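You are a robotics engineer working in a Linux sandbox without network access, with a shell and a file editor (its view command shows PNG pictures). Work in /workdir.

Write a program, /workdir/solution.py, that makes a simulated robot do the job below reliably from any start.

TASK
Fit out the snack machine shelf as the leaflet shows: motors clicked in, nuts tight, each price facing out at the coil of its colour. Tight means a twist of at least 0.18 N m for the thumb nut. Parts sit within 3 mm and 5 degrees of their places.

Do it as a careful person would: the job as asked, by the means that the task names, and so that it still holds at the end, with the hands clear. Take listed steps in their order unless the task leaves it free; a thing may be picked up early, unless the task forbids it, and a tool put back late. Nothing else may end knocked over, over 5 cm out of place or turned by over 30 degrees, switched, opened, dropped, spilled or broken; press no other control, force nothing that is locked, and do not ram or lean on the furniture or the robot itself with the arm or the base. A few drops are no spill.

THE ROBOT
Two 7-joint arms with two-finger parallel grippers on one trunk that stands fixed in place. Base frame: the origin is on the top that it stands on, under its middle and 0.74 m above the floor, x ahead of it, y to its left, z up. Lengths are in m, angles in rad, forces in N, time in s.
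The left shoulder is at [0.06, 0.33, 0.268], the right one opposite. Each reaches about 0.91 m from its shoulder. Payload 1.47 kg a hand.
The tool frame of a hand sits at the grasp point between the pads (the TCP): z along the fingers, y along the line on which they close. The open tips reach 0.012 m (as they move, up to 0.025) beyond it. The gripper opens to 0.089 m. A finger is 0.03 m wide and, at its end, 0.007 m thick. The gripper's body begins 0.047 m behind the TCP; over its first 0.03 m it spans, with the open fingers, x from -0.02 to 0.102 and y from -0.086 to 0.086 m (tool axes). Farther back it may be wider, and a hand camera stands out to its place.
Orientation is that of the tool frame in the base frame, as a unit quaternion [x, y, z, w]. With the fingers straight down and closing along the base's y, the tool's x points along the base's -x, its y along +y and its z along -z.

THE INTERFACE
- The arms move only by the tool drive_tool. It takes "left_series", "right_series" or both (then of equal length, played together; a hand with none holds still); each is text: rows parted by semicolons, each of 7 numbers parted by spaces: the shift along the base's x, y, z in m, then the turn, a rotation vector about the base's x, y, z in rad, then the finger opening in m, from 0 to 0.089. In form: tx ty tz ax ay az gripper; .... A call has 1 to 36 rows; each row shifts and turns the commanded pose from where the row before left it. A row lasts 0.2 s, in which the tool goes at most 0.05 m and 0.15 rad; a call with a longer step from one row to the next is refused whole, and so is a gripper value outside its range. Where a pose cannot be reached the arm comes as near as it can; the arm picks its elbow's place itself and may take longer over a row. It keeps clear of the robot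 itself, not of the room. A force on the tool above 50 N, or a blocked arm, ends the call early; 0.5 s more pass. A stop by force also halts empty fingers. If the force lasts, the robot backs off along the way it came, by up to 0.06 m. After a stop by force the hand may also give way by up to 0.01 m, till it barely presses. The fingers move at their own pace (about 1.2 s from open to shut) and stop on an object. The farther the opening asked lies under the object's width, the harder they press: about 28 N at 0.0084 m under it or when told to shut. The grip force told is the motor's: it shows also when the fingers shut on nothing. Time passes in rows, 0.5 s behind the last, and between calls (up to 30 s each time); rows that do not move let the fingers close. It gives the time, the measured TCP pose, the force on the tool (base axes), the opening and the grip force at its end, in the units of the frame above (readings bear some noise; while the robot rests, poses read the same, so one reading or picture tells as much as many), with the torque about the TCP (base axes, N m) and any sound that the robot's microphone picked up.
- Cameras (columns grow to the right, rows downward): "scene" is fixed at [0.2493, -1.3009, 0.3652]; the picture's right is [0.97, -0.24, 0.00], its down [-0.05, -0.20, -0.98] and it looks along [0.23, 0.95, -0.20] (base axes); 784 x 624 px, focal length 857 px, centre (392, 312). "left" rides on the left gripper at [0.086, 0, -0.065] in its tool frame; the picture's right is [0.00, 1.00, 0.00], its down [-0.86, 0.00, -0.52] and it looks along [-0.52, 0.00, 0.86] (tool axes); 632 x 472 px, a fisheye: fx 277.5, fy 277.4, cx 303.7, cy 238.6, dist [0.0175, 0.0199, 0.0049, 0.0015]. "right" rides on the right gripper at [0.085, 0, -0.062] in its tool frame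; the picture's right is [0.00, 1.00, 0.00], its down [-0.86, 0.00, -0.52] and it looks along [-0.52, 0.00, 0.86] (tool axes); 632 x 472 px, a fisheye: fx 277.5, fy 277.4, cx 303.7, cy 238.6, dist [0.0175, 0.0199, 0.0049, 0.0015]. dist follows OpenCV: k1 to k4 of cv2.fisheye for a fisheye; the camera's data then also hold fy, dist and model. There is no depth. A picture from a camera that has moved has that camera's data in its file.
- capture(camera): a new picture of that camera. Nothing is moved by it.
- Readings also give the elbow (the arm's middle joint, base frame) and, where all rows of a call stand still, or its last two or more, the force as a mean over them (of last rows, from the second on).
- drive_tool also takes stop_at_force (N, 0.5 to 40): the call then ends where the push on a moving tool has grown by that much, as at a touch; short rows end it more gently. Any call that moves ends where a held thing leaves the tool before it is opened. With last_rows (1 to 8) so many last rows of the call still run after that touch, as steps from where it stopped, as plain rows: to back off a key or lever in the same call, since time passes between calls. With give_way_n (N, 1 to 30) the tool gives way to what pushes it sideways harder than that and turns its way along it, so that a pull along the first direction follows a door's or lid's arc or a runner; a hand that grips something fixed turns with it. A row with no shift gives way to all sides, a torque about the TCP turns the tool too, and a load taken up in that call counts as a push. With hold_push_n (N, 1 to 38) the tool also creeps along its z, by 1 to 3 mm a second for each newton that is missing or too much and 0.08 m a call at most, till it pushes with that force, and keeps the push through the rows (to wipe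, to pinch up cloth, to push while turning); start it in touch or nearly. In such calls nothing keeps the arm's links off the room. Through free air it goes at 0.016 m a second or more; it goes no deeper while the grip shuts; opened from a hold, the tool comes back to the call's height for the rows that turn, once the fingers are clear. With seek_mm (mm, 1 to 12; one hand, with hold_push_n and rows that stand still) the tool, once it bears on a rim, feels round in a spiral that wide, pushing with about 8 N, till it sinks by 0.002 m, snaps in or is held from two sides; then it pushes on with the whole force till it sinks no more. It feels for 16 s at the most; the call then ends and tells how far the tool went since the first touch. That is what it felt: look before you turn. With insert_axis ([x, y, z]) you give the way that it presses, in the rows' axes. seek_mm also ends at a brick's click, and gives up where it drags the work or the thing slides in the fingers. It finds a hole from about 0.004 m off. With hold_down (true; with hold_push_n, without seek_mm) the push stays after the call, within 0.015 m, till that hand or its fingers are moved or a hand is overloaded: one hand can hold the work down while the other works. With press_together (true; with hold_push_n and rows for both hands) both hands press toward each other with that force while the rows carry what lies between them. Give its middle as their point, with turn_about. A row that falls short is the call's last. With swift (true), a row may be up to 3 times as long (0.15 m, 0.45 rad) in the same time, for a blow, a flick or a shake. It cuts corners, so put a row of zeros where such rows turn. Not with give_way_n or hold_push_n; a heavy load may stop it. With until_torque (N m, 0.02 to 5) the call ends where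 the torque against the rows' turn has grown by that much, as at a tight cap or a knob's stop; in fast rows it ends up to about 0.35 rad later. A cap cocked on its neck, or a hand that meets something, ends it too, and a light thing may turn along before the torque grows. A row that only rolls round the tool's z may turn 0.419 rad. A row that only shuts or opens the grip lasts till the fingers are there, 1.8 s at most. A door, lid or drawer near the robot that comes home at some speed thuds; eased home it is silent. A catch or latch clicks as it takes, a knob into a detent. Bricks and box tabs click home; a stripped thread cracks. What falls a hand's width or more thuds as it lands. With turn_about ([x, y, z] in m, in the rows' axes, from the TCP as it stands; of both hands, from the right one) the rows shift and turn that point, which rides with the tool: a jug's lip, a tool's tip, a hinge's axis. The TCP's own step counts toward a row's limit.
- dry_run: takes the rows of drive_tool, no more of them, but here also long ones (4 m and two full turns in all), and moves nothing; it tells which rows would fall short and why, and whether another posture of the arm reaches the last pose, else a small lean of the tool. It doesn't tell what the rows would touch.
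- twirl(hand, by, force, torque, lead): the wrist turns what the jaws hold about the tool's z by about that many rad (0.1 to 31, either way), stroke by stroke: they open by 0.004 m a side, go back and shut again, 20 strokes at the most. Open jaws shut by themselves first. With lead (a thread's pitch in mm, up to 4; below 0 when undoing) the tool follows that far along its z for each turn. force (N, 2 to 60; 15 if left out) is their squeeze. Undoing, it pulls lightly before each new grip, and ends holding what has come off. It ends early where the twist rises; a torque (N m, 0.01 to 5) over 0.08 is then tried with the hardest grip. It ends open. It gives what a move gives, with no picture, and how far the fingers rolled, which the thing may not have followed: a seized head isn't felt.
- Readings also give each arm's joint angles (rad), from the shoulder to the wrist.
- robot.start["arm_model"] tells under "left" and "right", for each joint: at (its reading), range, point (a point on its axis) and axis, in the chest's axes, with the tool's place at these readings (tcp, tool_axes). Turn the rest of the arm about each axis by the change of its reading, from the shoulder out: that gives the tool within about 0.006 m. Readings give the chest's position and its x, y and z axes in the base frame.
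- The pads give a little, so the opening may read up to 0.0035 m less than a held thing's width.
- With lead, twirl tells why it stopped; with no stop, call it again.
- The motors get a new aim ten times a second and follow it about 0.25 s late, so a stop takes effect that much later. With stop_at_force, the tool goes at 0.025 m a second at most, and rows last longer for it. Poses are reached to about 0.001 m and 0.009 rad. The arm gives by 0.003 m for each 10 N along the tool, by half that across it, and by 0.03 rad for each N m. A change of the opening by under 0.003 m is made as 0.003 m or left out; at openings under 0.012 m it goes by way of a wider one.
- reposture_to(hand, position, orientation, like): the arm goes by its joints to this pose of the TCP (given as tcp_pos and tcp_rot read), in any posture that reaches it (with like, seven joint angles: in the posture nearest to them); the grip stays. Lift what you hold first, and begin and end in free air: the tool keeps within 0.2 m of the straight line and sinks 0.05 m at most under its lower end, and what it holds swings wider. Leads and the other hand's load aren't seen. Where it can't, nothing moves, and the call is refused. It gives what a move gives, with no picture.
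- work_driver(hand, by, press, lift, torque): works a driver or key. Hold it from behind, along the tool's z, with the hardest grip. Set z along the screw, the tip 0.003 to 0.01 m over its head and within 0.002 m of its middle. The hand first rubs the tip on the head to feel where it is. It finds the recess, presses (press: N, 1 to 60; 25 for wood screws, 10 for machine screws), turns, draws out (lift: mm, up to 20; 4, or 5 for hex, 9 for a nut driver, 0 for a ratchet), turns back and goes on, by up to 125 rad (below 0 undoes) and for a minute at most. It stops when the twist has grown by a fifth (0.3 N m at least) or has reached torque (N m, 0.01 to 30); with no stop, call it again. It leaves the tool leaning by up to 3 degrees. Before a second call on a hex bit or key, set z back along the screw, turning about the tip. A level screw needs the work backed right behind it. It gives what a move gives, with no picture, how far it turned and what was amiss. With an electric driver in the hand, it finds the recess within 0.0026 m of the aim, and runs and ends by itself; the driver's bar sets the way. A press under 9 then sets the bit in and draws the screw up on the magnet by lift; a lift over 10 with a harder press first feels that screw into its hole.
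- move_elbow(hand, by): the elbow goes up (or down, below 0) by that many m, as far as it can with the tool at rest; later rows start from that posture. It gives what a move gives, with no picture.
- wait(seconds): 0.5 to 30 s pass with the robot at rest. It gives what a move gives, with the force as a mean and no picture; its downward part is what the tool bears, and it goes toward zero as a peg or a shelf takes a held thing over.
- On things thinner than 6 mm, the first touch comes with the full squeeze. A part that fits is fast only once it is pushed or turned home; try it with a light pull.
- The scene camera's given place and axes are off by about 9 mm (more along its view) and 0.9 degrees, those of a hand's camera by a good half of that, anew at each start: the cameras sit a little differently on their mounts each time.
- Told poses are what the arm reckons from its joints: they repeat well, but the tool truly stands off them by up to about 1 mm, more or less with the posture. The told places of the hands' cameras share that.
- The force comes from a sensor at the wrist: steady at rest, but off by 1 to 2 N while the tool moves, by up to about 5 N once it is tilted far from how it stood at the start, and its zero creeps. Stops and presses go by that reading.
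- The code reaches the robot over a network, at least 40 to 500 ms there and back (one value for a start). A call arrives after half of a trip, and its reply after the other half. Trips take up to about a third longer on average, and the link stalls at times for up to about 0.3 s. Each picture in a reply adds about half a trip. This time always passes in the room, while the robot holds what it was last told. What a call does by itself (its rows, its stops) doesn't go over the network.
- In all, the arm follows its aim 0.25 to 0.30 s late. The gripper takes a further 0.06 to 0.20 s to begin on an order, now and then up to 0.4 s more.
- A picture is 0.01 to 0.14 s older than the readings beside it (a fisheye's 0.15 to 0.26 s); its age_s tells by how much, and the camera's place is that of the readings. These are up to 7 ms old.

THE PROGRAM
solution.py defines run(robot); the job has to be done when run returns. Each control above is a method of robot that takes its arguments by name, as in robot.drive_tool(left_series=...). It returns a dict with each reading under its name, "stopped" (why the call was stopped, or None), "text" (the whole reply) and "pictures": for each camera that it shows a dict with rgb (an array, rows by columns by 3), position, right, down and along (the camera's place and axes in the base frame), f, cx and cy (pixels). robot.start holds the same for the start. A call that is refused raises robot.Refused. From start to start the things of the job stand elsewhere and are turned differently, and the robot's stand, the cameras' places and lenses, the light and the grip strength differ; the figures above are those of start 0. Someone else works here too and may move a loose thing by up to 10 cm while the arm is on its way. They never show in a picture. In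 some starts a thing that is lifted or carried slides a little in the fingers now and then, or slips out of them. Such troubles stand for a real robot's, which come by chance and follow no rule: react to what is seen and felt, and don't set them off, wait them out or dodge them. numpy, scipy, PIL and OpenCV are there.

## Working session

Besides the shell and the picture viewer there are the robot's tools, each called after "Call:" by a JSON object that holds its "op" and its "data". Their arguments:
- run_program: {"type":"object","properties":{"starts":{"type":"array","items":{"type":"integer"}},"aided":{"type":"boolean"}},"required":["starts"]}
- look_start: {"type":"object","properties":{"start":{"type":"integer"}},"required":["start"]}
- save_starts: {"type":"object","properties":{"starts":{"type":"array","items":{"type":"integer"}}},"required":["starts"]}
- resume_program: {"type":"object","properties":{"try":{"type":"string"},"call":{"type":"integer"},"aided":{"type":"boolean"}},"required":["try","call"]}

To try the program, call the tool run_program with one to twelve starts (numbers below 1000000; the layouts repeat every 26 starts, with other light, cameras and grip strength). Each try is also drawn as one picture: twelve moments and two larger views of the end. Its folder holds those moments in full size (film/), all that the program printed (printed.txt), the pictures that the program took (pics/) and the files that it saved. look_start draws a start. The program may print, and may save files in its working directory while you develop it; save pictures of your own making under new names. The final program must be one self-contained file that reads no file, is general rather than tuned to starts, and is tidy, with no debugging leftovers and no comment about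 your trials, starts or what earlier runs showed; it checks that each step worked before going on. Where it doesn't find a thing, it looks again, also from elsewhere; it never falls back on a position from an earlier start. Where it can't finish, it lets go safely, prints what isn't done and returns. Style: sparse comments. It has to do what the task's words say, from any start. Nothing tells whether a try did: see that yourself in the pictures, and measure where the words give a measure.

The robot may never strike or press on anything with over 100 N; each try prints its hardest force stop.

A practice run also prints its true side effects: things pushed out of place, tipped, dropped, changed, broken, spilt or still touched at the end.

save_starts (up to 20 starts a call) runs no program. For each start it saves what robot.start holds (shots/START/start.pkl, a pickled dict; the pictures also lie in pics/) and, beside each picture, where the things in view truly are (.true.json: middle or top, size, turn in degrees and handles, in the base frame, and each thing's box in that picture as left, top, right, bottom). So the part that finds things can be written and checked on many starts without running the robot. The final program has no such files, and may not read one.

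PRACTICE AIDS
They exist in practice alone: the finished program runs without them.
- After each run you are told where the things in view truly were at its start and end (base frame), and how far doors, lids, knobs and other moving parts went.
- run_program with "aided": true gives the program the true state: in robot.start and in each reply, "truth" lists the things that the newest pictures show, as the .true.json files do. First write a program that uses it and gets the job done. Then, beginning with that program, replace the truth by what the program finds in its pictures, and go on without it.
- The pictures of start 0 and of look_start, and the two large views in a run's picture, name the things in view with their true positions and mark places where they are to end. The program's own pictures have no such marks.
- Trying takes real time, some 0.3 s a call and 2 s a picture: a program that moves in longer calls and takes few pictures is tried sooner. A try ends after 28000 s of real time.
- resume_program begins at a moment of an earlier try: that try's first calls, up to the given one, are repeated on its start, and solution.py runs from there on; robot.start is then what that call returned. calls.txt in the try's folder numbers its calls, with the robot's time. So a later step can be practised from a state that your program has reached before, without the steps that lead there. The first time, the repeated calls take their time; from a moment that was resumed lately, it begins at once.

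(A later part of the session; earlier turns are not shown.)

```bash
cd /workdir; L() { awk -v a=$2 -v b=$3 '$1>=a && $1<=b' runs/017_start$1/log.txt | grep -v snap | sed 's/^\([0-9]*\) t[0-9]* c[0-9]* */\1 /' | cut -c1-${4:-190}; }; L 5 405 430 130 | grep -v "gauge_shelf\|^[0-9]* \. "; for s in 3 5 6; do grep -h "gauge_shelf" runs/017_start$s/log.txt | awk '{printf "%s ",$5}'; echo; done; grep -h "refit" runs/017_start[356]/log.txt | sed 's/.*refit //' | grep -v "ERR \[-*[01].0, -*[01].0, -*[01].0\]" | cut -c1-120
```

```text
408 refit True yellow price tag [0.0, -0.0, -2.6] [-4.1  4.3  0. ] ERR [-2.0, 2.0, 0.0] yaw-1 tilt 0/0
408 SNAG in size_up something has moved
408 ATTEMPT 12 yellow price tag
408 PLAN yellow price tag final pick right g1 c0.1 gape25 back85 put right g1 c1.4 gape17 back85 lift18
411 refit True yellow price tag [0.0, -0.0, -0.0] [-0.3 -0.2  0. ] ERR [-2.0, 2.0, 0.0] yaw-1 tilt 0/0
419 gauge_load [0.0, -0.0, -0.0] r[-0.0, -0.0, -0.0]
422 lower short 7.9 off [-1.3, 0.9, 8.0] r[0.1, 0.0, -0.2]
425 gauge_load [0.0, -0.0, -0.0] r[-0.0, -0.0, -0.0]
428 lower short 8.0 off [-1.2, 0.6, 8.1] r[-0.0, 0.1, -0.2]
0.70 0.79 0.76 0.70 0.72 0.50 0.51 0.42 0.46 0.55 0.65 0.64 0.51 0.53 0.55 0.55 0.63 0.67 0.52 0.58 0.60 0.74 0.72 0.54 0.59 0.53 0.54 0.62 0.68 0.72 0.67 0.65 0.61 0.63 
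0.78 0.79 0.82 0.78 0.57 0.63 0.71 0.72 0.64 0.69 0.66 0.69 0.71 0.74 0.66 0.70 0.69 0.66 0.65 0.70 0.68 0.67 0.59 0.77 0.75 0.74 0.77 0.78 0.71 0.71 
0.75 0.73 0.76 0.53 0.58 0.64 0.66 0.67 0.74 0.74 0.73 0.77 0.75 0.67 0.67 0.71 0.70 0.73 0.60 0.65 0.68 0.74 0.72 0.69 0.61 0.70 0.69 
True yellow price tag [0.0, -0.0, -2.6] [-4.1  4.3  0. ] ERR [-2.0, 2.0, 0.0] yaw-1 tilt 0/0
True yellow price tag [0.0, -0.0, -0.0] [-0.3 -0.2  0. ] ERR [-2.0, 2.0, 0.0] yaw-1 tilt 0/0
True cover [0.0, -0.0, 0.0] [ 0.7 -1.4 -0. ] ERR [-5.0, 4.0, -1.0] yaw180 tilt 0/0
```

```bash
cd /workdir && wc src/*.py dev/*.py dev/*.sh && cat src/a_math.py src/b_shape.py src/c_kin.py src/d_parts.py
```

```text
    75    203   1650 src/a_math.py
   100    636   5289 src/b_shape.py
    62    370   2876 src/c_kin.py
   208   1652  11402 src/d_parts.py
   297   1746  14882 src/e_arm.py
   258   1532  13593 src/f_view.py
   283   2254  17516 src/g_find.py
   282   1761  15160 src/h_cell.py
   155   1117   8697 src/i_plan.py
   145    663   6412 src/j_act.py
    78    261   2650 src/k_job.py
    39    137   2008 dev/base.py
     7     17    445 dev/ck.py
    20     51    959 dev/e1.py
    29     61   1413 dev/e2.py
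    41     77   1623 dev/e3.py
    38    141   2628 dev/e4.py
    29     98   1712 dev/e4r.py
    30     81   1802 dev/e5r.py
     7     47    436 dev/ed.py
    11     61    925 dev/held.py
    14     30    637 dev/kin0.py
    22     41   1151 dev/lf.py
    20     49    825 dev/lf2.py
    51    224   3215 dev/lib.py
    14     26    688 dev/m1.py
    21     53   1437 dev/m2.py
    31     88   2435 dev/m3.py
    46    121   3152 dev/m4.py
    25     54   1178 dev/m5.py
    22     82   1699 dev/m6.py
    19     42   1314 dev/m7.py
    30    100   1954 dev/m8.py
    21     69   1201 dev/m9.py
   139    417   8567 dev/meas.py
    16     37    962 dev/mem.py
    13     41    707 dev/mont.py
    35    125   1844 dev/ov.py
    33    202   2528 dev/p1.py
    12     30    528 dev/pk.py
    17     42    948 dev/rect.py
    44    166   3041 dev/s1.py
    18     94   1384 dev/sc.py
    90    419   6060 dev/sim.py
    17     43   1187 dev/t1.py
     5     11    268 dev/t10.py
     9     28    576 dev/t2.py
    15     44   1150 dev/t3.py
    13     53    860 dev/t4.py
    18     63   1040 dev/t5.py
    20    116   1484 dev/t6.py
    18     83   1487 dev/t7.py
    13     45   1024 dev/t8.py
    12     44    656 dev/t9.py
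    19    134   1556 dev/v1.py
    31    106   2209 dev/v2.py
    11     25    602 dev/v3.py
    12     35    784 dev/v4.py
    17     74   1431 dev/v5.py
    22    113   1682 dev/v6.py
    21     79   1510 dev/x0.py
    45    148   3086 dev/x1.py
    13     50    922 dev/x2.py
   162   1085   9332 dev/z_dev.py
     2     11     83 dev/build.sh
     4     23    165 dev/mk.sh
     1     24    133 dev/pr.sh
     2     52    318 dev/simall.sh
  3449  18007 195078 total
"""Fit out the snack machine shelf: dividers, motors, coils, cover, thumb nuts, price tags."""
import itertools

import cv2
import numpy as np
from scipy.sparse.csgraph import dijkstra
from scipy.spatial import ConvexHull, cKDTree
from scipy.spatial.transform import Rotation

MM = 0.001
X, Y, Z = np.eye(3)


# ---------------------------------------------------------------- frames

def frame(rotation=np.eye(3), origin=(0, 0, 0)):
    T = np.eye(4)
    T[:3, :3] = rotation
    T[:3, 3] = origin
    return T


def shift(x=0.0, y=0.0, z=0.0):
    return frame(origin=(x, y, z))


def turn(axis, angle):
    return frame(Rotation.from_rotvec(np.asarray(axis, float) * angle).as_matrix())


def twist(v):
    return frame(Rotation.from_rotvec(v[3:]).as_matrix(), v[:3])


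def untwist(T):
    return np.r_[T[:3, 3], Rotation.from_matrix(T[:3, :3]).as_rotvec()]


def inv(T):
    return frame(T[:3, :3].T, -T[:3, :3].T @ T[:3, 3])


def carry(T, points):
    return np.asarray(points, float) @ T[:3, :3].T + T[:3, 3]


def moved(T, by):
    return shift(*by) @ T


def unit(v):
    v = np.asarray(v, float)
    return v / np.maximum(np.linalg.norm(v, axis=-1, keepdims=True), 1e-12)


def norm(v):
    return np.linalg.norm(v, axis=-1)


def wrap(angle):
    return (angle + np.pi) % (2 * np.pi) - np.pi


def heading(T):
    return np.arctan2(T[1, 0], T[0, 0])


def planar(x, y, yaw):
    return shift(x, y) @ turn(Z, yaw)


def hanging(position, yaw, lean=0.0):
    """Tool pose with the fingers down; the camera is on the side that yaw points to and rises with lean."""
    return shift(*position) @ turn(Z, yaw) @ turn(X, np.pi) @ turn(Y, lean)


# ---------------------------------------------------------------- shapes

class Solid:
    """A convex body, given by its corners in mm."""

    def __init__(self, corners, colour):
        self.corners, self.colour = np.array(corners, float) * MM, colour
        hull = ConvexHull(self.corners)
        self.triangles, self.normals = self.corners[hull.simplices], hull.equations[:, :3]
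        first = np.unique(np.round(hull.equations, 6) + 0.0, axis=0, return_index=True)[1]
        self.planes = hull.equations[np.sort(first)]
        on = np.abs(self.corners @ self.planes[:, :3].T + self.planes[:, 3]) < 1e-7
        self.edges = [(*np.flatnonzero(on[:, i] & on[:, j])[:2], i, j)
                      for i, j in itertools.combinations(range(len(self.planes)), 2)
                      if (on[:, i] & on[:, j]).sum() > 1]
        self.outline = np.vstack([np.linspace(self.corners[a], self.corners[b], 6) for a, b, _, _ in self.edges])


def box(xs, ys, zs, colour):
    return Solid(list(itertools.product(xs, ys, zs)), colour)


def prism(outline, axis, span, colour):
    return Solid([np.insert(np.array(p, float), axis, s) for s in span for p in outline], colour)


def ring(radius, count, centre=(0, 0), phase=0.0):
    angles = (np.arange(count) + phase) * 2 * np.pi / count
    return np.c_[np.cos(angles), np.sin(angles)] * radius + centre


class Shape:
    """Convex solids and a wire, sampled along their edges and over their faces."""

    def __init__(self, solids, step=3.0, wire=None, wire_radius=0.0):
        self.solids, self.step = solids, step * MM
        self.corners = np.vstack([s.corners for s in solids])
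        self.planes = np.vstack([s.planes for s in solids])
        self.starts = np.cumsum([0] + [len(s.planes) for s in solids[:-1]])
        self.sample_edges(step * MM)
        self.sample_faces(2 * step * MM)
        self.wire = np.zeros((0, 3)) if wire is None else wire * MM
        self.wire_runs = self.wire if wire is None else unit(np.gradient(wire, axis=0))
        self.wire_radius = wire_radius * MM
        self.cloud = np.vstack([self.corners, self.points, self.patches] + [
            self.wire + sense * self.wire_radius * side for sense in (1, -1) for side in (Y, np.cross(self.wire_runs, Y))])
        self.middle = (self.cloud.min(0) + self.cloud.max(0)) / 2
        self.radius = norm(self.cloud - self.middle).max()

    def sample_edges(self, step):
        rows, offset = [], 0
        for s in self.solids:
            for a, b, i, j in s.edges:
                length = norm(s.corners[a] - s.corners[b])
                count = int(round(length / step)) or int(length > 0.9 * MM)
                rows += [[a + offset, b + offset, (k + 0.5) / count, *s.planes[i, :3], *s.planes[j, :3]]
                         for k in range(count)]
            offset += len(s.corners)
        rows = np.array(rows)
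        a, b = self.corners[rows[:, 0].astype(int)], self.corners[rows[:, 1].astype(int)]
        points, n1, n2 = a + (b - a) * rows[:, 2:3], rows[:, 3:6], rows[:, 6:9]
        bend = (n1 * n2).sum(1, keepdims=True)
        out1, out2, e = unit(n2 - bend * n1), unit(n1 - bend * n2), 0.05 * MM
        flush = [self.inside(points + e * (out - n)) & ~self.inside(points + e * (out + n))
                 for out, n in ((out1, n1), (out2, n2))]
        buried = self.inside(points + e * (n1 - out1)) & self.inside(points + e * (n2 - out2))
        keep = ~(flush[0] | flush[1] | buried)
        self.rows, self.points, self.tangents = rows[keep, :3], points[keep], unit(b - a)[keep]
        self.sides, self.sharp = np.stack([n1, n2], 1)[keep], bend[keep, 0] < 0.8

    def sample_faces(self, step):
        random, found = np.random.default_rng(0), []
        for s in self.solids:
            sides = s.triangles[:, 1:] - s.triangles[:, :1]
            areas = norm(np.cross(sides[:, 0], sides[:, 1])) / 2
            count = int(areas.sum() / step ** 2) + 1
            pick = np.searchsorted(np.cumsum(areas), (np.arange(count) + 0.5) / count * areas.sum())
            points = np.einsum('nk,nkd->nd', random.dirichlet((1, 1, 1), count), s.triangles[pick])
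            found.append(np.c_[points, s.normals[pick], np.full(count, s.colour)])
        found = np.vstack(found)
        found = found[~self.inside(found[:, :3] + 0.05 * MM * found[:, 3:6])]
        self.patches, self.patch_normals, self.patch_colours = found[:, :3], found[:, 3:6], found[:, 6].astype(int)

    def gap(self, points):
        """A lower bound of the distance from each point to the solids; negative inside."""
        heights = points @ self.planes[:, :3].T + self.planes[:, 3]
        return np.maximum.reduceat(heights, self.starts, axis=1).min(1)

    def inside(self, points):
        return self.gap(points) < 0

    def hides(self, eye, points, grown=-0.06 * MM):
        near = self.planes[:, :3] @ eye + self.planes[:, 3] - grown
        far = points @ self.planes[:, :3].T + self.planes[:, 3] - grown
        cut = near / np.where(np.abs(near - far) < 1e-12, 1e-12, near - far)
        enter = np.where(near > 0, np.where(far > 0, 2.0, cut), 0.0)
        leave = np.where((near <= 0) & (far > 0), cut, 1.0)
        return (np.maximum.reduceat(enter, self.starts, axis=1) < np.minimum.reduceat(leave, self.starts, axis=1)).any(1)


# ---------------------------------------------------------------- arm kinematics

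def spin(axis, angles):
    K = np.cross(np.eye(3), axis)
    return np.eye(3) + np.sin(angles)[:, None, None] * K + (1 - np.cos(angles))[:, None, None] * (K @ K)


class Chain:
    def __init__(self, model, chest):
        self.at = np.array(model['at'])
        self.range = np.array(model['range'])
        self.points = carry(chest, model['point'])
        self.axes = unit(model['axis']) @ chest[:3, :3].T
        self.tool = chest @ frame(Rotation.from_matrix(np.array(model['tool_axes']).T).as_matrix(), model['tcp'])
        self.shoulder = self.points[0]
        self.sense = np.sign(self.axes[0, 2])

    def forward(self, q):
        q = np.atleast_2d(q) - self.at
        R, t = np.tile(np.eye(3), (len(q), 1, 1)), np.zeros((len(q), 3))
        points, axes = [], []
        for i in range(7):
            points.append(R @ self.points[i] + t)
            axes.append(R @ self.axes[i])
            R = R @ spin(self.axes[i], q[:, i])
            t = points[-1] - R @ self.points[i]
        T = np.tile(np.eye(4), (len(q), 1, 1))
        T[:, :3, :3] = R @ self.tool[:3, :3]
        T[:, :3, 3] = R @ self.tool[:3, 3] + t
        return T, np.stack(points, 1), np.stack(axes, 1)

    def settle(self, goals, q, rounds=30):
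        """Newton steps toward the goals with the elbow's swing (third joint) held."""
        q, free = np.array(q, float), [0, 1, 3, 4, 5, 6]
        for _ in range(rounds):
            T, points, axes = self.forward(q)
            swing = Rotation.from_matrix(goals[:, :3, :3] @ T[:, :3, :3].transpose(0, 2, 1)).as_rotvec()
            error = np.c_[goals[:, :3, 3] - T[:, :3, 3], 0.2 * swing]
            miss = norm(error)
            if miss.max() < 1e-5:
                break
            J = np.concatenate([np.cross(axes, T[:, None, :3, 3] - points), 0.2 * axes], 2)[:, free]
            step = np.linalg.solve(J @ J.transpose(0, 2, 1) + 1e-4 * np.eye(6), J @ error[..., None])[..., 0]
            q[:, free] += step / np.maximum(1, np.abs(step).max(1, keepdims=True) / 0.4)
        return q, miss < 5e-4

    def seeds(self, goals, swing, wrist):
        reach = goals[:, :3, 3] - 0.2 * goals[:, :3, 2] - self.shoulder
        azimuth = np.arctan2(reach[:, 1], reach[:, 0])
        far = np.clip(np.hypot(reach[:, 0], reach[:, 1]), 0.2, 0.75)
        q = np.zeros((len(goals), 7))
        q[:, 0] = self.sense * azimuth - swing * 0.8
        q[:, 1], q[:, 2], q[:, 3] = 2.6 * far - 1.15, swing, 3.4 - 2.6 * far
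        q[:, 4], q[:, 5] = wrist, 1.0
        rest = self.forward(q)[0][:, :3, :3].transpose(0, 2, 1) @ goals[:, :3, :3]
        q[:, 6] = self.sense * np.arctan2(rest[:, 1, 0] - rest[:, 0, 1], rest[:, 0, 0] + rest[:, 1, 1])
        return q

    def room(self, q):
        return np.minimum(q - self.range[:, 0], self.range[:, 1] - q)



# ---------------------------------------------------------------- the parts (mm)

WOOD, DARK, BLACK, GREY, STEEL, WHITE, IVORY, BLUE, RED, YELLOW, GREEN = range(11)
LANES = {RED: -72, YELLOW: 0, GREEN: 72}
TURNS = {RED: 4, YELLOW: 5, GREEN: 7}
NAMES = {RED: 'red', YELLOW: 'yellow', GREEN: 'green'}
FLOOR, STUD_Y, POST_TOP, POCKET_Y = 5.8, 101.9, 63.5, -120.4


def tip(opening):
    """How far the finger tips reach beyond the TCP."""
    return (np.sqrt(55 ** 2 - (opening / MM / 2 - 9) ** 2) - 30.5) * MM


def hand_boxes(opening):
    o, t = opening / MM / 2, tip(opening) / MM
    finger = [((-15.6, 15.6), (o, o + 7), (t - 39, t)), ((-7.7, 7.7), (o, o + 14), (t - 39, t - 7.3)),
              ((-17, 17), (max(o - 16, 0), o + 22), (-50, t - 37)), ((-12, 12), (0, o + 36), (-60, min(t - 50, -36)))]
    body = [((-22, 22), (-64 - 0.55 * o, 64 + 0.55 * o), (-82, -45)), ((-42, 42), (-55, 55), (-160, -75)),
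            ((20, 105), (-19, 19), (-135, -44)), ((-66, -20), (-26, 26), (-135, -86))]
    return np.array(finger + [(x, (-y[1], -y[0]), z) for x, y, z in finger] + body) * MM


def finger_shape(opening):
    o, t = opening / MM / 2, tip(opening) / MM
    plate = [(s * x, z) for s in (1, -1) for x, z in ((13.6, t), (15.6, t - 2), (15.6, t - 39))]
    return Shape([solid for s in (1, -1) for solid in (
        prism(plate, 1, (s * (o + 0.2), s * (o + 7)), BLACK),
        box((-7.7, 7.7), (s * (o + 7), s * (o + 13.9)), (t - 39, t - 7.3), BLACK))], 2.0)


class Grasp:
    def __init__(self, pose, width, gapes, cost, firm):
        self.pose, self.width, self.gapes, self.cost, self.firm = pose, width * MM, np.array(gapes) * MM, cost, firm


def pinches(point, across, toward, leans, width, depth, spares=(20, 12, 7), cost=0.0, firm=False, sides=(0,)):
    """Grasps that close along across at a point, their tips depth beyond it. Firm ones may fit the part."""
    found = []
    for lean, sense, side in itertools.product(np.radians(leans), (1, -1), sides):
        axes = np.c_[np.cross(sense * across, toward), sense * across, toward]
        pose = shift(*np.array(point) * MM) @ turn(across, lean) @ frame(axes)
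        found.append(Grasp(pose @ shift(side * MM, 0, depth * MM - tip(width * MM)), width,
                           [np.clip(width + s, 12.5, 88) for s in spares], cost + abs(side) / 20 + firm * 2 * abs(lean), firm))
    return found


def resting(shape, down):
    T = frame(Rotation.align_vectors([-Z], [down])[0].as_matrix())
    return moved(T, (0, 0, -carry(T, shape.corners)[:, 2].min()))


def turns_about(point, axes, angles):
    centre = shift(*np.array(point) * MM)
    return [centre @ turn(axis, angle) @ inv(centre) for axis in axes for angle in np.radians(angles)]


class Kind:
    """A shape with the ways it can lie, be held and be mistaken. The rise takes it clear of its seat."""

    def __init__(self, name, colour, shape, downs=(-Z,), grasps=(), twins=(0.0,), rise=0.0, mixups=()):
        self.name, self.colour, self.shape, self.grasps, self.rise = name, colour, shape, list(grasps), rise * MM
        self.rests = [resting(shape, np.array(down, float)) for down in downs]
        self.twins, self.mixups = [turn(Z, angle) for angle in twins], list(mixups)
        self.hull = shape.cloud[ConvexHull(shape.cloud).vertices]
        self.bounds = np.stack([shape.cloud.min(0), shape.cloud.max(0)], 1)
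        marked = shape.patches[shape.patch_colours == colour]
        self.mark, self.mark_size = marked.mean(0), np.sort(np.ptp(marked, axis=0))[1] * 0.6

    def foot(self, pose):
        return carry(pose, self.shape.corners)[:, 2].min()


def shelf_kind():
    solids = [box((-108.2, 108.2), (-126, 123), (0, FLOOR), DARK), box((-108.2, 108.2), (123, 126), (0, 17), DARK),
              box((-108.2, 108.2), (-126, -114.4), (FLOOR, 9.1), DARK),
              box((-108.2, 108.2), (71.9, 75.9), (FLOOR, 23.2), DARK)]
    solids += [box(xs, (71.9, 75.9), (23.2, 37.2), DARK) for xs in ((-108.2, -78), (-66, -6), (6, 66), (78, 108.2))]
    for s in (1, -1):
        solids.append(box((s * 108.2, s * 111), (-126, 123), (0, 37), DARK))
        for x in LANES.values():
            edge = POCKET_Y + s * 5.8
            solids += [
                prism(ring(2.8, 8, (x + s * 12, 103.8)), 2, (FLOOR, 13), STEEL),
                prism([(x + s * u, z) for u, z in ((26.5, 9.1), (26.5, 20.2), (24.6, 20.2), (23.5, 17.7), (23.5, 9.1))],
                      1, (-126, -114.4), DARK),
                prism([(edge - s * v, z) for v, z in ((0, 9.1), (0, 20.2), (1.8, 20.2), (2.9, 17.7), (2.9, 9.1))],
                      0, (x - 26.5, x + 26.5), DARK)]
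        for x, ys in itertools.product((-36, 36), ((-110.45, -102.4), (64, 71.9))):
            cheek = ((5.35, FLOOR), (5.35, 29.1), (3.8, 29.1), (2.46, 25.4), (2.46, FLOOR))
            solids.append(prism([(x + s * u, z) for u, z in cheek], 1, ys, DARK))
        solids += [prism(ring(7, 6, (s * 36, STUD_Y), 0.5), 2, (FLOOR, POST_TOP), STEEL),
                   prism(ring(2.8, 12, (s * 36, STUD_Y)), 2, (POST_TOP, 76), STEEL),
                   box((s * 30.65, s * 41.35), (-114.1, -110.45), (FLOOR, 29.1), DARK)]
    return Kind('shelf', DARK, Shape(solids), mixups=turns_about((0, 0, 0), [Z], (90, 180, 270)))


def divider_kind():
    outline = [(-90.25, 0), (-90.25, 35.5), (-66.25, 56), (90.25, 56), (90.25, 0)]
    grasps = []
    for y in (0, -25, 25, -50, 50, 70):
        grasps += pinches((0, y, 45), X, -Z, (0, -15, 15, -30, 30), 4, 11, cost=abs(y) / 25, firm=True)
    for y in (0, -25, 25):
        grasps += pinches((0, y, 28), Z, X, (0, 180), 56, 1.5, cost=abs(y) / 50)
    return Kind('divider', GREY, Shape([prism(outline, 0, (-2, 2), GREY)]), (-Z, X, -X), grasps, rise=26,
                mixups=turns_about((0, 0, 28), np.eye(3), [180]))


def motor_kind():
    solids = [box((-20, 20), (-15, 12), (0, 11), BLUE), box((-19.8, 19.8), (-11.8, 11.8), (11, 56.8), BLUE),
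              box((-17, 17), (-9, 9), (56.8, 57.1), WHITE), box((-14, 14), (-27, -11.8), (11, 19), IVORY)]
    solids += [prism([(s * x, z) for x, z in ((14, 19), (14, 44), (5.9, 44), (4.4, 41), (4.4, 19))],
                     1, (-27, -11.8), IVORY) for s in (1, -1)]
    around = range(0, 360, 15)
    grasps = pinches((0, 0, 51), Y, -Z, (0,), 24, 5.5, firm=True)
    grasps += pinches((0, 0, 30), X, -Z, around, 40, 8, (24, 14, 8))
    grasps += pinches((0, 0, 44), X, -Z, around, 40, 8, (24, 14, 8), cost=0.6)
    grasps += pinches((0, -7.5, 28), Y, -Z, around, 39, 4, (24, 14, 8), cost=0.8)
    grasps += pinches((0, 0, 28.5), Z, X, range(0, 360, 30), 57, 6, cost=1.0)
    return Kind('motor', BLUE, Shape(solids, 2.0), (-Z, -Y, Y, X, -X, Z), grasps, rise=14,
                mixups=turns_about((0, 0, 28.5), np.eye(3), [180]))


def coil_kind(colour):
    pitch = 160 / TURNS[colour]

    def wire(t):
        angle = 2 * np.pi * (t + 0.75)
        return np.stack([25.5 * np.cos(angle), -4 - pitch * t, 27.2 + 25.5 * np.sin(angle)], -1)

    solids = [prism(ring(29.39, 8, (0, 27.2), 0.5), 1, (-6, 6), colour), box((-4, 4), (6, 28), (22.2, 32.2), colour)]
    grasps = []
    for t in np.arange(0.5, TURNS[colour], 1 / 24):
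        point = wire(t)
        inward = unit(np.array([0, point[1], 27.2]) - point)
        if abs(point[1] + 58) < 34:
            across = unit(np.cross(wire(t + 1e-3) - wire(t - 1e-3), inward))
            firm = inward[2] < -0.85
            cost = abs(point[1] + 58) / 15 + firm * 3 * abs(inward[0])
            grasps += pinches(point, across, inward, (0,), 4, min(pitch / 4.6, 6.5), (min(pitch - 14.5, 14), 6), cost, firm)
    helix = wire(np.linspace(0.1, TURNS[colour], 44 * TURNS[colour]))
    downs = [(np.sin(a), 0, -np.cos(a)) for a in np.arange(8) * np.pi / 4]
    return Kind(NAMES[colour] + ' coil', colour, Shape(solids, 2.5, helix, 2.0), downs, grasps, rise=30,
                mixups=turns_about((0, 0, 27.2), [Y], range(45, 360, 45)))


def cover_kind():
    solids = [box((-104, 104), (-24, 24), (0, 2.6), STEEL), box((-4, 4), (-18, 18), (2.6, 21), BLACK)]
    grasps = pinches((0, 0, 13), X, -Z, (0,), 8, 8, firm=True)
    grasps += pinches((0, 0, 16), X, -Z, (-15, 15, -30, 30), 8, 5, firm=True)
    grasps += pinches((0, 0, 16), Y, -Z, (0, -15, 15, -30, 30), 36, 5, cost=1.5, firm=True)
    for x in (-25, 25):
        grasps += pinches((x, 0, 1.3), Y, Z, (0, 180), 48, 1, cost=1.0)
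    return Kind('cover', STEEL, Shape(solids), (-Z, (0.19, 0, 1), (0, 0.7, 1)), grasps, (0, np.pi), rise=16)


def nut_kind():
    solids = [prism(ring(12.2, 24), 2, (4, 16), BLACK), prism(ring(8, 16), 2, (0, 4), BLACK)]
    grasps = []
    for angle in np.radians(range(0, 180, 30)):
        across = np.array([np.cos(angle), np.sin(angle), 0])
        grasps += pinches((0, 0, 11), across, -Z, (0,), 24, 4, firm=True)
        grasps += pinches((0, 0, 10), across, -Z, (30, 60, 120, 150, 210, 240, 300, 330), 24, 3, sides=(-9, 9))
    return Kind('thumb nut', BLACK, Shape(solids, 2.0), (-Z, Z, X), grasps, np.arange(12) * np.pi / 6, rise=8,
                mixups=turns_about((0, 0, 8), [X], [180]))


def tag_kind(colour):
    solids = [box((-23, 23), (-2.4, 2.4), (0, 32), colour), box((-18, 18), (-2.6, -2.4), (14, 29), WHITE)]
    grasps = pinches((0, 0, 25), Y, -Z, (0,), 4.8, 6, firm=True)
    grasps += pinches((0, 0, 27), Y, -Z, (-20, 20), 4.8, 5, firm=True)
    grasps += pinches((0, 0, 8), X, Y, (0, 180), 46, 1.9) + pinches((0, 0, 16), Z, Y, (0, 180), 32, 1.9, cost=1.0)
    return Kind(NAMES[colour] + ' price tag', colour, Shape(solids, 2.0), (-Z, -Y, Y), grasps, rise=13,
                mixups=turns_about((0, 0, 16), np.eye(3), [180]))


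SHELF, DIVIDER, MOTOR, COVER, NUT = shelf_kind(), divider_kind(), motor_kind(), cover_kind(), nut_kind()
COILS = {colour: coil_kind(colour) for colour in LANES}
TAGS = {colour: tag_kind(colour) for colour in LANES}
LEAFLET = Kind('leaflet', WHITE, Shape([prism([(-96.5, 1), (53.5, 264.4), (55, 263.4), (-95, 0)], 0, (-210, 210), WHITE),
                                        box((-210, 210), (-90, 96.5), (0, 2), STEEL)], 6.0))
RACK = Kind('rack', WOOD, Shape([box((-42, 42), (-60, 60), (0, 4), WOOD)]
                                + [box((-42, 42), (y - 6, y + 6), (4, 22), WOOD) for y in (-50, 50)]))
HOLDER = Kind('holder', WOOD, Shape([box((-30, 30), (-72, 72), (0, 4), WOOD)]
                                    + [box((-26, 26), (y - 5.5, y + 5.5), (4, 15), WOOD) for y in (-55, 0, 55)]))
FULL_RACK = Kind('rack of dividers', GREY, Shape(RACK.shape.solids + [
    Solid(DIVIDER.shape.corners / MM + (x, 0, 8), GREY) for x in (-22, 22)]), mixups=[turn(Z, np.pi)])
COLUMN = Kind('column', WHITE, Shape([prism(ring(radius, 12), 2, zs, WHITE) for radius, zs in (
    (65, (0, 14)), (49, (14, 200)), (72, (200, 330)))] + [box((-95, -40), (-15, 15), (20, 60), WHITE)], 6.0))
MAST = Kind('mast', BLACK, Shape([
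    prism(ring(47, 12), 2, (0, 60), BLACK), box((-128, 80), (-28, 28), (60, 116), BLACK),
    prism([(-24, 116), (24, 116), (-20, 800), (-130, 800)], 1, (-21, 21), BLACK)], 6.0))


class Thing:
    """A part at a pose in the base frame or, while an arm holds it, in that arm's tool frame."""

    def __init__(self, kind, pose):
        self.kind, self.pose = kind, pose
        self.arm = self.seat = None
        self.lost = self.tilted = False
        self.haunts, self.failures = [], {}

    @property
    def middle(self):
        return carry(self.pose, self.kind.shape.middle)
```

```bash
cd /workdir && cat src/e_arm.py
```

```text
# ---------------------------------------------------------------- arms

class Snag(Exception):
    """A step did not go as planned."""


BALL = np.array([unit(v) for v in itertools.product((-1, 0, 1), repeat=3) if any(v)])
LINK_RADII = np.array([0.065, 0.065, 0.068, 0.06, 0.056, 0.056, 0.06, 0.058, 0.05])
RISES = np.array([0, 0.012, 0.024, 0.036, 0.05, 0.07, 0.09, 0.12, 0.16, 0.2, 0.25, 0.3])


def corners_of(boxes):
    return np.concatenate([boxes[:, [0, 1, 2], pick] for pick in itertools.product((0, 1), repeat=3)])


def boxes_gap(boxes, points, most=0.03):
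    """The least distance from any of the boxes to any of the points, which are given as three rows."""
    boxes = boxes.astype(np.float32)
    for axis in range(3):
        points = points[:, (points[axis] > boxes[:, axis, 0].min() - most) & (points[axis] < boxes[:, axis, 1].max() + most)]
    squares = sum(np.maximum(np.maximum(boxes[:, axis, :1] - points[axis], points[axis] - boxes[:, axis, 1:]), 0) ** 2
                  for axis in range(3))
    return float(squares.min(initial=most ** 2)) ** 0.5


def between(start, end, reach, swing=0.13):
    """Poses along a straight move, at most reach and swing apart."""
    step, roll = end[:3, 3] - start[:3, 3], untwist(end @ inv(start))[3:]
    count = int(max(1, np.ceil(norm(step) / reach), np.ceil(norm(roll) / swing)))
    return [frame(Rotation.from_rotvec(roll * s).as_matrix() @ start[:3, :3], start[:3, 3] + step * s)
            for s in np.arange(1, count + 1) / count]


def alike(q0, q1):
    """Whether the arm gets from one posture to the other by itself, with no swing of its elbow or flip of its wrist."""
    return abs(q0[2] - q1[2]) < 0.5 and abs(q0[4] - q1[4]) < 1.2 and min(q0[5], q1[5]) > 0.25


def shortest(joints, places, firsts, lasts, clear, tries):
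    """The cheapest chain of postures whose legs prove clear. The first ones may begin it and the next end it, at a cost."""
    a, b, count = len(firsts), len(firsts) + len(lasts), len(joints)
    costs = np.zeros((count + 2, count + 2))
    costs[:count, :count] = 0.1 + norm(places[:, None] - places) + 0.1 * norm(joints[:, None] - joints)
    costs[:, :a] = costs[a:b] = 0
    costs[count, :a], costs[a:b, count + 1] = np.add(firsts, 0.1), np.add(lasts, 0.1)
    proven = set()
    for _ in range(tries):
        before, chain = dijkstra(costs, indices=count, return_predecessors=True)[1], [count + 1]
        while chain[0] >= 0 and chain[0] != count:
            chain.insert(0, before[chain[0]])
        if chain[0] < 0:
            break
        for leg in zip(chain[1:-2], chain[2:-1]):
            if leg not in proven and not clear(*joints[list(leg)]):
                costs[leg] = 0
                break
            proven.add(leg)
        else:
            return list(joints[chain[1:-1]])
    return None


class Surroundings:
    """What an arm has to keep clear of: points on things, the table top and the walls."""

    def __init__(self, points, column, floor, walls):
        self.points, self.floor, self.walls = np.vstack([points, column]).T.astype(np.float32, 'C'), floor, walls
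        self.tree = cKDTree(points)

    def room_gap(self, points):
        return (self.walls[:, 2] - points[:, :2] @ self.walls[:, :2].T).min(initial=1.0)

    def gap(self, T, boxes, hull, most):
        hull, back = carry(T, hull), inv(T).astype(np.float32)
        gap = min(hull[:, 2].min() - self.floor, self.room_gap(hull))
        return gap if gap < 0 else min(gap, boxes_gap(boxes, back[:3, :3] @ self.points + back[:3, 3:], most))

    def hand_gap(self, T, opening, most=0.03):
        boxes = hand_boxes(opening)
        return self.gap(T, boxes, corners_of(boxes), most)

    def load_gap(self, T, kind, most=0.03):
        return self.gap(T, kind.bounds[None], kind.hull, most)

    def links_gap(self, centres):
        gaps = np.minimum(self.tree.query(centres, distance_upper_bound=0.2)[0], centres[..., 2] - self.floor)
        walls = (self.walls[:, 2] - centres[..., :2] @ self.walls[:, :2].T).min(-1, initial=1.0)
        return (np.minimum(gaps, walls) - LINK_RADII).min(-1)


class Arm:
    def __init__(self, robot, state, name):
        self.robot, self.state, self.name = robot, state, name
        self.chain = Chain(state['arm_model'][name], frame(np.array(state['chest axes']).T, state['chest position']))
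        self.aim, self.jaw, self.load = self.pose, min(self.read('opening'), 0.089), None
        self.column, self.camera = Thing(COLUMN, shift(*self.chain.shoulder[:2])), None

    def read(self, key):
        return np.array(self.state[f'{self.name}_{key}'], float)

    @property
    def pose(self):
        return frame(Rotation.from_quat(self.read('tcp_rot')).as_matrix(), self.read('tcp_pos'))

    @property
    def joints(self):
        return self.read('joint angles')

    def links(self, q):
        T, points, _ = self.chain.forward(q)
        shoulder, elbow, wrist, flange = points[:, 0], points[:, 3], points[:, 5], T[:, :3, 3] - 0.165 * T[:, :3, 2]
        return np.stack([shoulder + (points[:, 2] - shoulder) * s for s in (0.45, 0.8)]
                        + [elbow + (wrist - elbow) * s for s in (0, 0.25, 0.5, 0.75, 1)]
                        + [flange - 0.075 * T[:, :3, 2], flange], 1)

    def cloud(self, q=None):
        q = self.joints if q is None else q
        balls = self.links(q)[0][:, None] + LINK_RADII[:, None, None] * BALL
        boxes = hand_boxes(self.read('opening'))
        hand = boxes.mean(2)[:, None] + np.ptp(boxes, axis=2)[:, None] / 2 * np.sign(BALL)
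        return np.vstack([balls.reshape(-1, 3), carry(self.chain.forward(q)[0][0], hand.reshape(-1, 3))])

    def postures(self, goals):
        """The handiest joint angles for each tool pose and their cost, which is infinite out of reach."""
        goals = np.array(goals).reshape(-1, 4, 4)
        best, costs = np.zeros((len(goals), 7)), np.full(len(goals), np.inf)
        for swing, wrist in ((0, 0), (0, 1.3), (0, -1.3), (0.6, 0), (-0.6, 0), (1.1, 0.8), (-1.1, -0.8)):
            pending = np.flatnonzero(costs > 0.5 + 2 * abs(swing))
            if len(pending):
                q, found = self.chain.settle(goals[pending], self.chain.seeds(goals[pending], swing, wrist), 18)
                q[:, [0, 4, 6]] = wrap(q[:, [0, 4, 6]])
                cost = np.where(found, self.strain(q), np.inf)
                better = cost < costs[pending]
                best[pending[better]], costs[pending[better]] = q[better], cost[better]
        return best, costs

    def nearby(self, goal, q):
        """The joint angles for a tool pose in the same posture as q, if there are any."""
        q, found = self.chain.settle(goal[None], q[None])
        return q[0] if found[0] and self.strain(q)[0] < np.inf else None

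    def strain(self, q):
        room = self.chain.room(q)
        tight = np.maximum(1 - room / (0.3, 0.3, 0.3, 0.2, 0.5, 0.3, 0.55), 0)
        cost = (4 * (tight ** 2).sum(1) + 2 * np.abs(q[:, 2]) + 0.3 * q[:, 4] ** 2
                + 2 * np.exp(-(q[:, 5] / 0.25) ** 2) + 3 * np.maximum(q[:, 3] * -1 + 1.0, 0))
        return np.where(room.min(1) > 0.04, cost, np.inf)

    def path(self, q0, q1):
        """Closely spaced joint angles from one posture to another, and the tool's poses there."""
        places = self.chain.forward(np.linspace(q0, q1, 5))[0][:, :3, 3]
        joints = np.linspace(q0, q1, int(max(norm(np.diff(places, axis=0)).sum() / 0.011, np.abs(q1 - q0).max() / 0.07)) + 2)
        return joints, self.chain.forward(joints)[0]

    def vias(self, q0, q1, level):
        """Postures scattered about the way between two others."""
        random, count = np.random.default_rng(0), 150
        shares = np.clip(random.uniform((0, -0.7, -0.7), (1, 1.7, 1.7), (count, 3)), 0, 1)
        seeds, scatter = q0 + (q1 - q0) * shares[:, (0, 1, 1, 1, 1, 1, 2)], random.uniform(0.2, 1, count)
        seeds[:, 6] += scatter * random.normal(0, 0.6, count)
        poses = self.chain.forward(seeds)[0]
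        outward = poses[:, :2, 3] - self.chain.shoulder[:2]
        radius = np.abs(norm(outward) + scatter * random.normal(-0.04, 0.08, count) - 0.17) + 0.17
        poses[:, :2, 3] = self.chain.shoulder[:2] + unit(outward) * radius[:, None]
        poses[:, 2, 3] = level + 0.3 * random.uniform(0.3, 1, count) ** 2
        joints, found = self.chain.settle(poses, seeds, 12)
        return joints[found & (self.chain.room(joints).min(1) > 0.1)]

    def route(self, around, start, q0, goal, q1, opening, load=None):
        """Postures along a short clear way, the first above the start and the last above the goal.

        The load is a kind and its pose in the hand."""
        ends = np.array([start[:3, 3], goal[:3, 3]])
        margin = 0.009 + 0.05 * load[0].shape.radius if load and alike(q0, q1) else 0.02
        elbow_room = min(0.005, around.links_gap(self.links(q0))[0] - 0.003)

        def free(T):
            need = min(margin, 0.002 + 0.5 * norm(ends - T[:3, 3]).min())
            return (around.hand_gap(T, opening, 1.01 * need) > need
                    and (not load or around.load_gap(T @ load[1], load[0], 1.01 * need) > need))

        def clear(a, b):
            joints, poses = self.path(a, b)
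            return (all(free(poses[i]) for i in np.argsort((np.arange(len(poses)) * 0.382 + 0.5) % 1))
                    and around.links_gap(self.links(joints)).min() > elbow_room)

        def above(T, q):
            joints, found = self.chain.settle(np.array([moved(T, rise * Z) for rise in RISES]), np.tile(q, (len(RISES), 1)))
            found &= (self.chain.room(joints).min(1) > 0.01) & (around.links_gap(self.links(joints)) > elbow_room)
            return [(q, rise) for q, rise, reached in zip(joints, RISES, np.cumprod(found)) if reached and free(moved(T, rise * Z))]

        firsts, lasts = above(start, q0), above(goal, q1)
        for wide in (False, True) if firsts and lasts else ():
            if wide:
                firsts, lasts, margin = firsts[::3], lasts[::3], min(margin, 0.013)
            nodes = [q for q, _ in firsts + lasts]
            if wide:
                vias = self.vias(q0, q1, ends[:, 2].min())
                vias = vias[around.links_gap(self.links(vias)) > 0.01]
                nodes += [q for q, T in zip(vias, self.chain.forward(vias)[0]) if free(T)]
            found = shortest(np.array(nodes), self.chain.forward(nodes)[0][:, :3, 3],
                             [rise for _, rise in firsts], [rise for _, rise in lasts], clear, 500 if wide else 70)
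            if found:
                return found
        return None

    def call(self, control, **arguments):
        self.state.update({'heard': None, **getattr(self.robot, control)(**arguments)})
        return self.state['stopped']

    def drive(self, poses, jaw=None, **options):
        """Plays tool poses as rows and tells why the call stopped, if it did."""
        self.jaw = self.jaw if jaw is None else jaw
        stopped = None
        for first in range(0, len(poses), 36):
            rows = []
            for T in poses[first:first + 36]:
                rows.append([*(T[:3, 3] - self.aim[:3, 3]), *untwist(T @ inv(self.aim))[3:], self.jaw])
                self.aim = T
            series = '; '.join(' '.join(f'{v:.5f}' for v in row) for row in rows)
            stopped = self.call('drive_tool', **{self.name + '_series': series}, **options)
            if stopped:
                break
        self.catch_up(stopped or 'hold_push_n' in options)
        return stopped

    def catch_up(self, fully):
        lag = untwist(inv(self.aim) @ self.pose)
        if fully:
            self.aim = self.pose
        elif norm(self.read('wrist_force')) < 5:
            self.aim = self.aim @ twist(lag * (1 if norm(lag[:3]) > 0.0035 or norm(lag[3:]) > 0.035 else 0.15))

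    def follow(self, poses, jaw=None):
        stopped = self.drive(poses, jaw)
        miss = untwist(inv(poses[-1]) @ self.pose)
        if stopped or norm(miss[:3]) > 0.004 or norm(miss[3:]) > 0.04:
            raise Snag(stopped or 'the arm fell short')

    def glide(self, goal, reach=0.03, jaw=None):
        self.follow(between(self.aim, goal, reach), jaw)

    def feel(self, goals, force, reach=0.004):
        """Moves through the goals until it touches something, and tells whether it did."""
        stopped = self.drive([T for a, b in zip([self.aim, *goals], goals) for T in between(a, b, reach)], stop_at_force=force)
        if stopped and 'force' not in stopped:
            raise Snag(stopped)
        return bool(stopped)

    def close_in(self, goal, way, last, force, beyond=0.0):
        """Feels its way to the goal, making up for its lag before the last stretch; tells how far short it stopped."""
        if not self.feel([moved(goal, -way * max(last + 0.006, 0.7 * (goal - self.aim)[:3, 3] @ way)), moved(goal, -way * (last + 0.004))], force):
            aim = goal @ inv(self.pose) @ self.aim
            self.feel([moved(aim, -way * last), moved(aim, way * beyond)], force, 0.002)
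        return (goal - self.pose)[:3, 3] @ way

    def set_jaw(self, opening):
        self.drive([self.aim], opening)

    def way(self, around, goal, q, opening):
        return self.route(around, self.aim, self.joints, goal, q, opening, self.load and (self.load.kind, self.load.pose))

    def travel(self, around, goal, q, jaw=None):
        knots = None if q is None else self.way(around, goal, q, max(jaw or 0, self.read('opening')))
        if knots is None:
            raise Snag('no clear way')
        tops = self.chain.forward(knots)[0]
        by_rows, rows = self.load and alike(self.joints, q), between(self.aim, tops[0], 0.025)
        for a, b, top in zip(knots, knots[1:], tops[1:]):
            if not by_rows and np.abs(b - a).max() > 0.35:
                if rows and norm(rows[-1][:3, 3] - self.aim[:3, 3]) > 0.003:
                    self.follow(rows)
                rows = []
                if self.reposture(top, b):
                    continue
            poses = self.path(a, b)[1]
            rows.append(poses[0])
            for T, ahead in zip(poses[1:], poses[2:]):
                step = untwist(inv(rows[-1]) @ ahead)
                if norm(step[:3]) > 0.036 or norm(step[3:]) > 0.14:
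                    rows += between(rows[-1], T, 0.045, 0.145)
            rows += between(rows[-1], top, 0.045, 0.145)
        self.follow(rows + [tops[-1]] + between(tops[-1], goal, 0.025), jaw)

    def reposture(self, goal, q):
        try:
            stopped = self.call('reposture_to', hand=self.name, position=goal[:3, 3].tolist(), like=q.tolist(),
                                orientation=Rotation.from_matrix(goal[:3, :3]).as_quat().tolist())
        except self.robot.Refused:
            return False
        self.aim = goal
        self.catch_up(stopped)
        if stopped:
            raise Snag(stopped)
        return True
```

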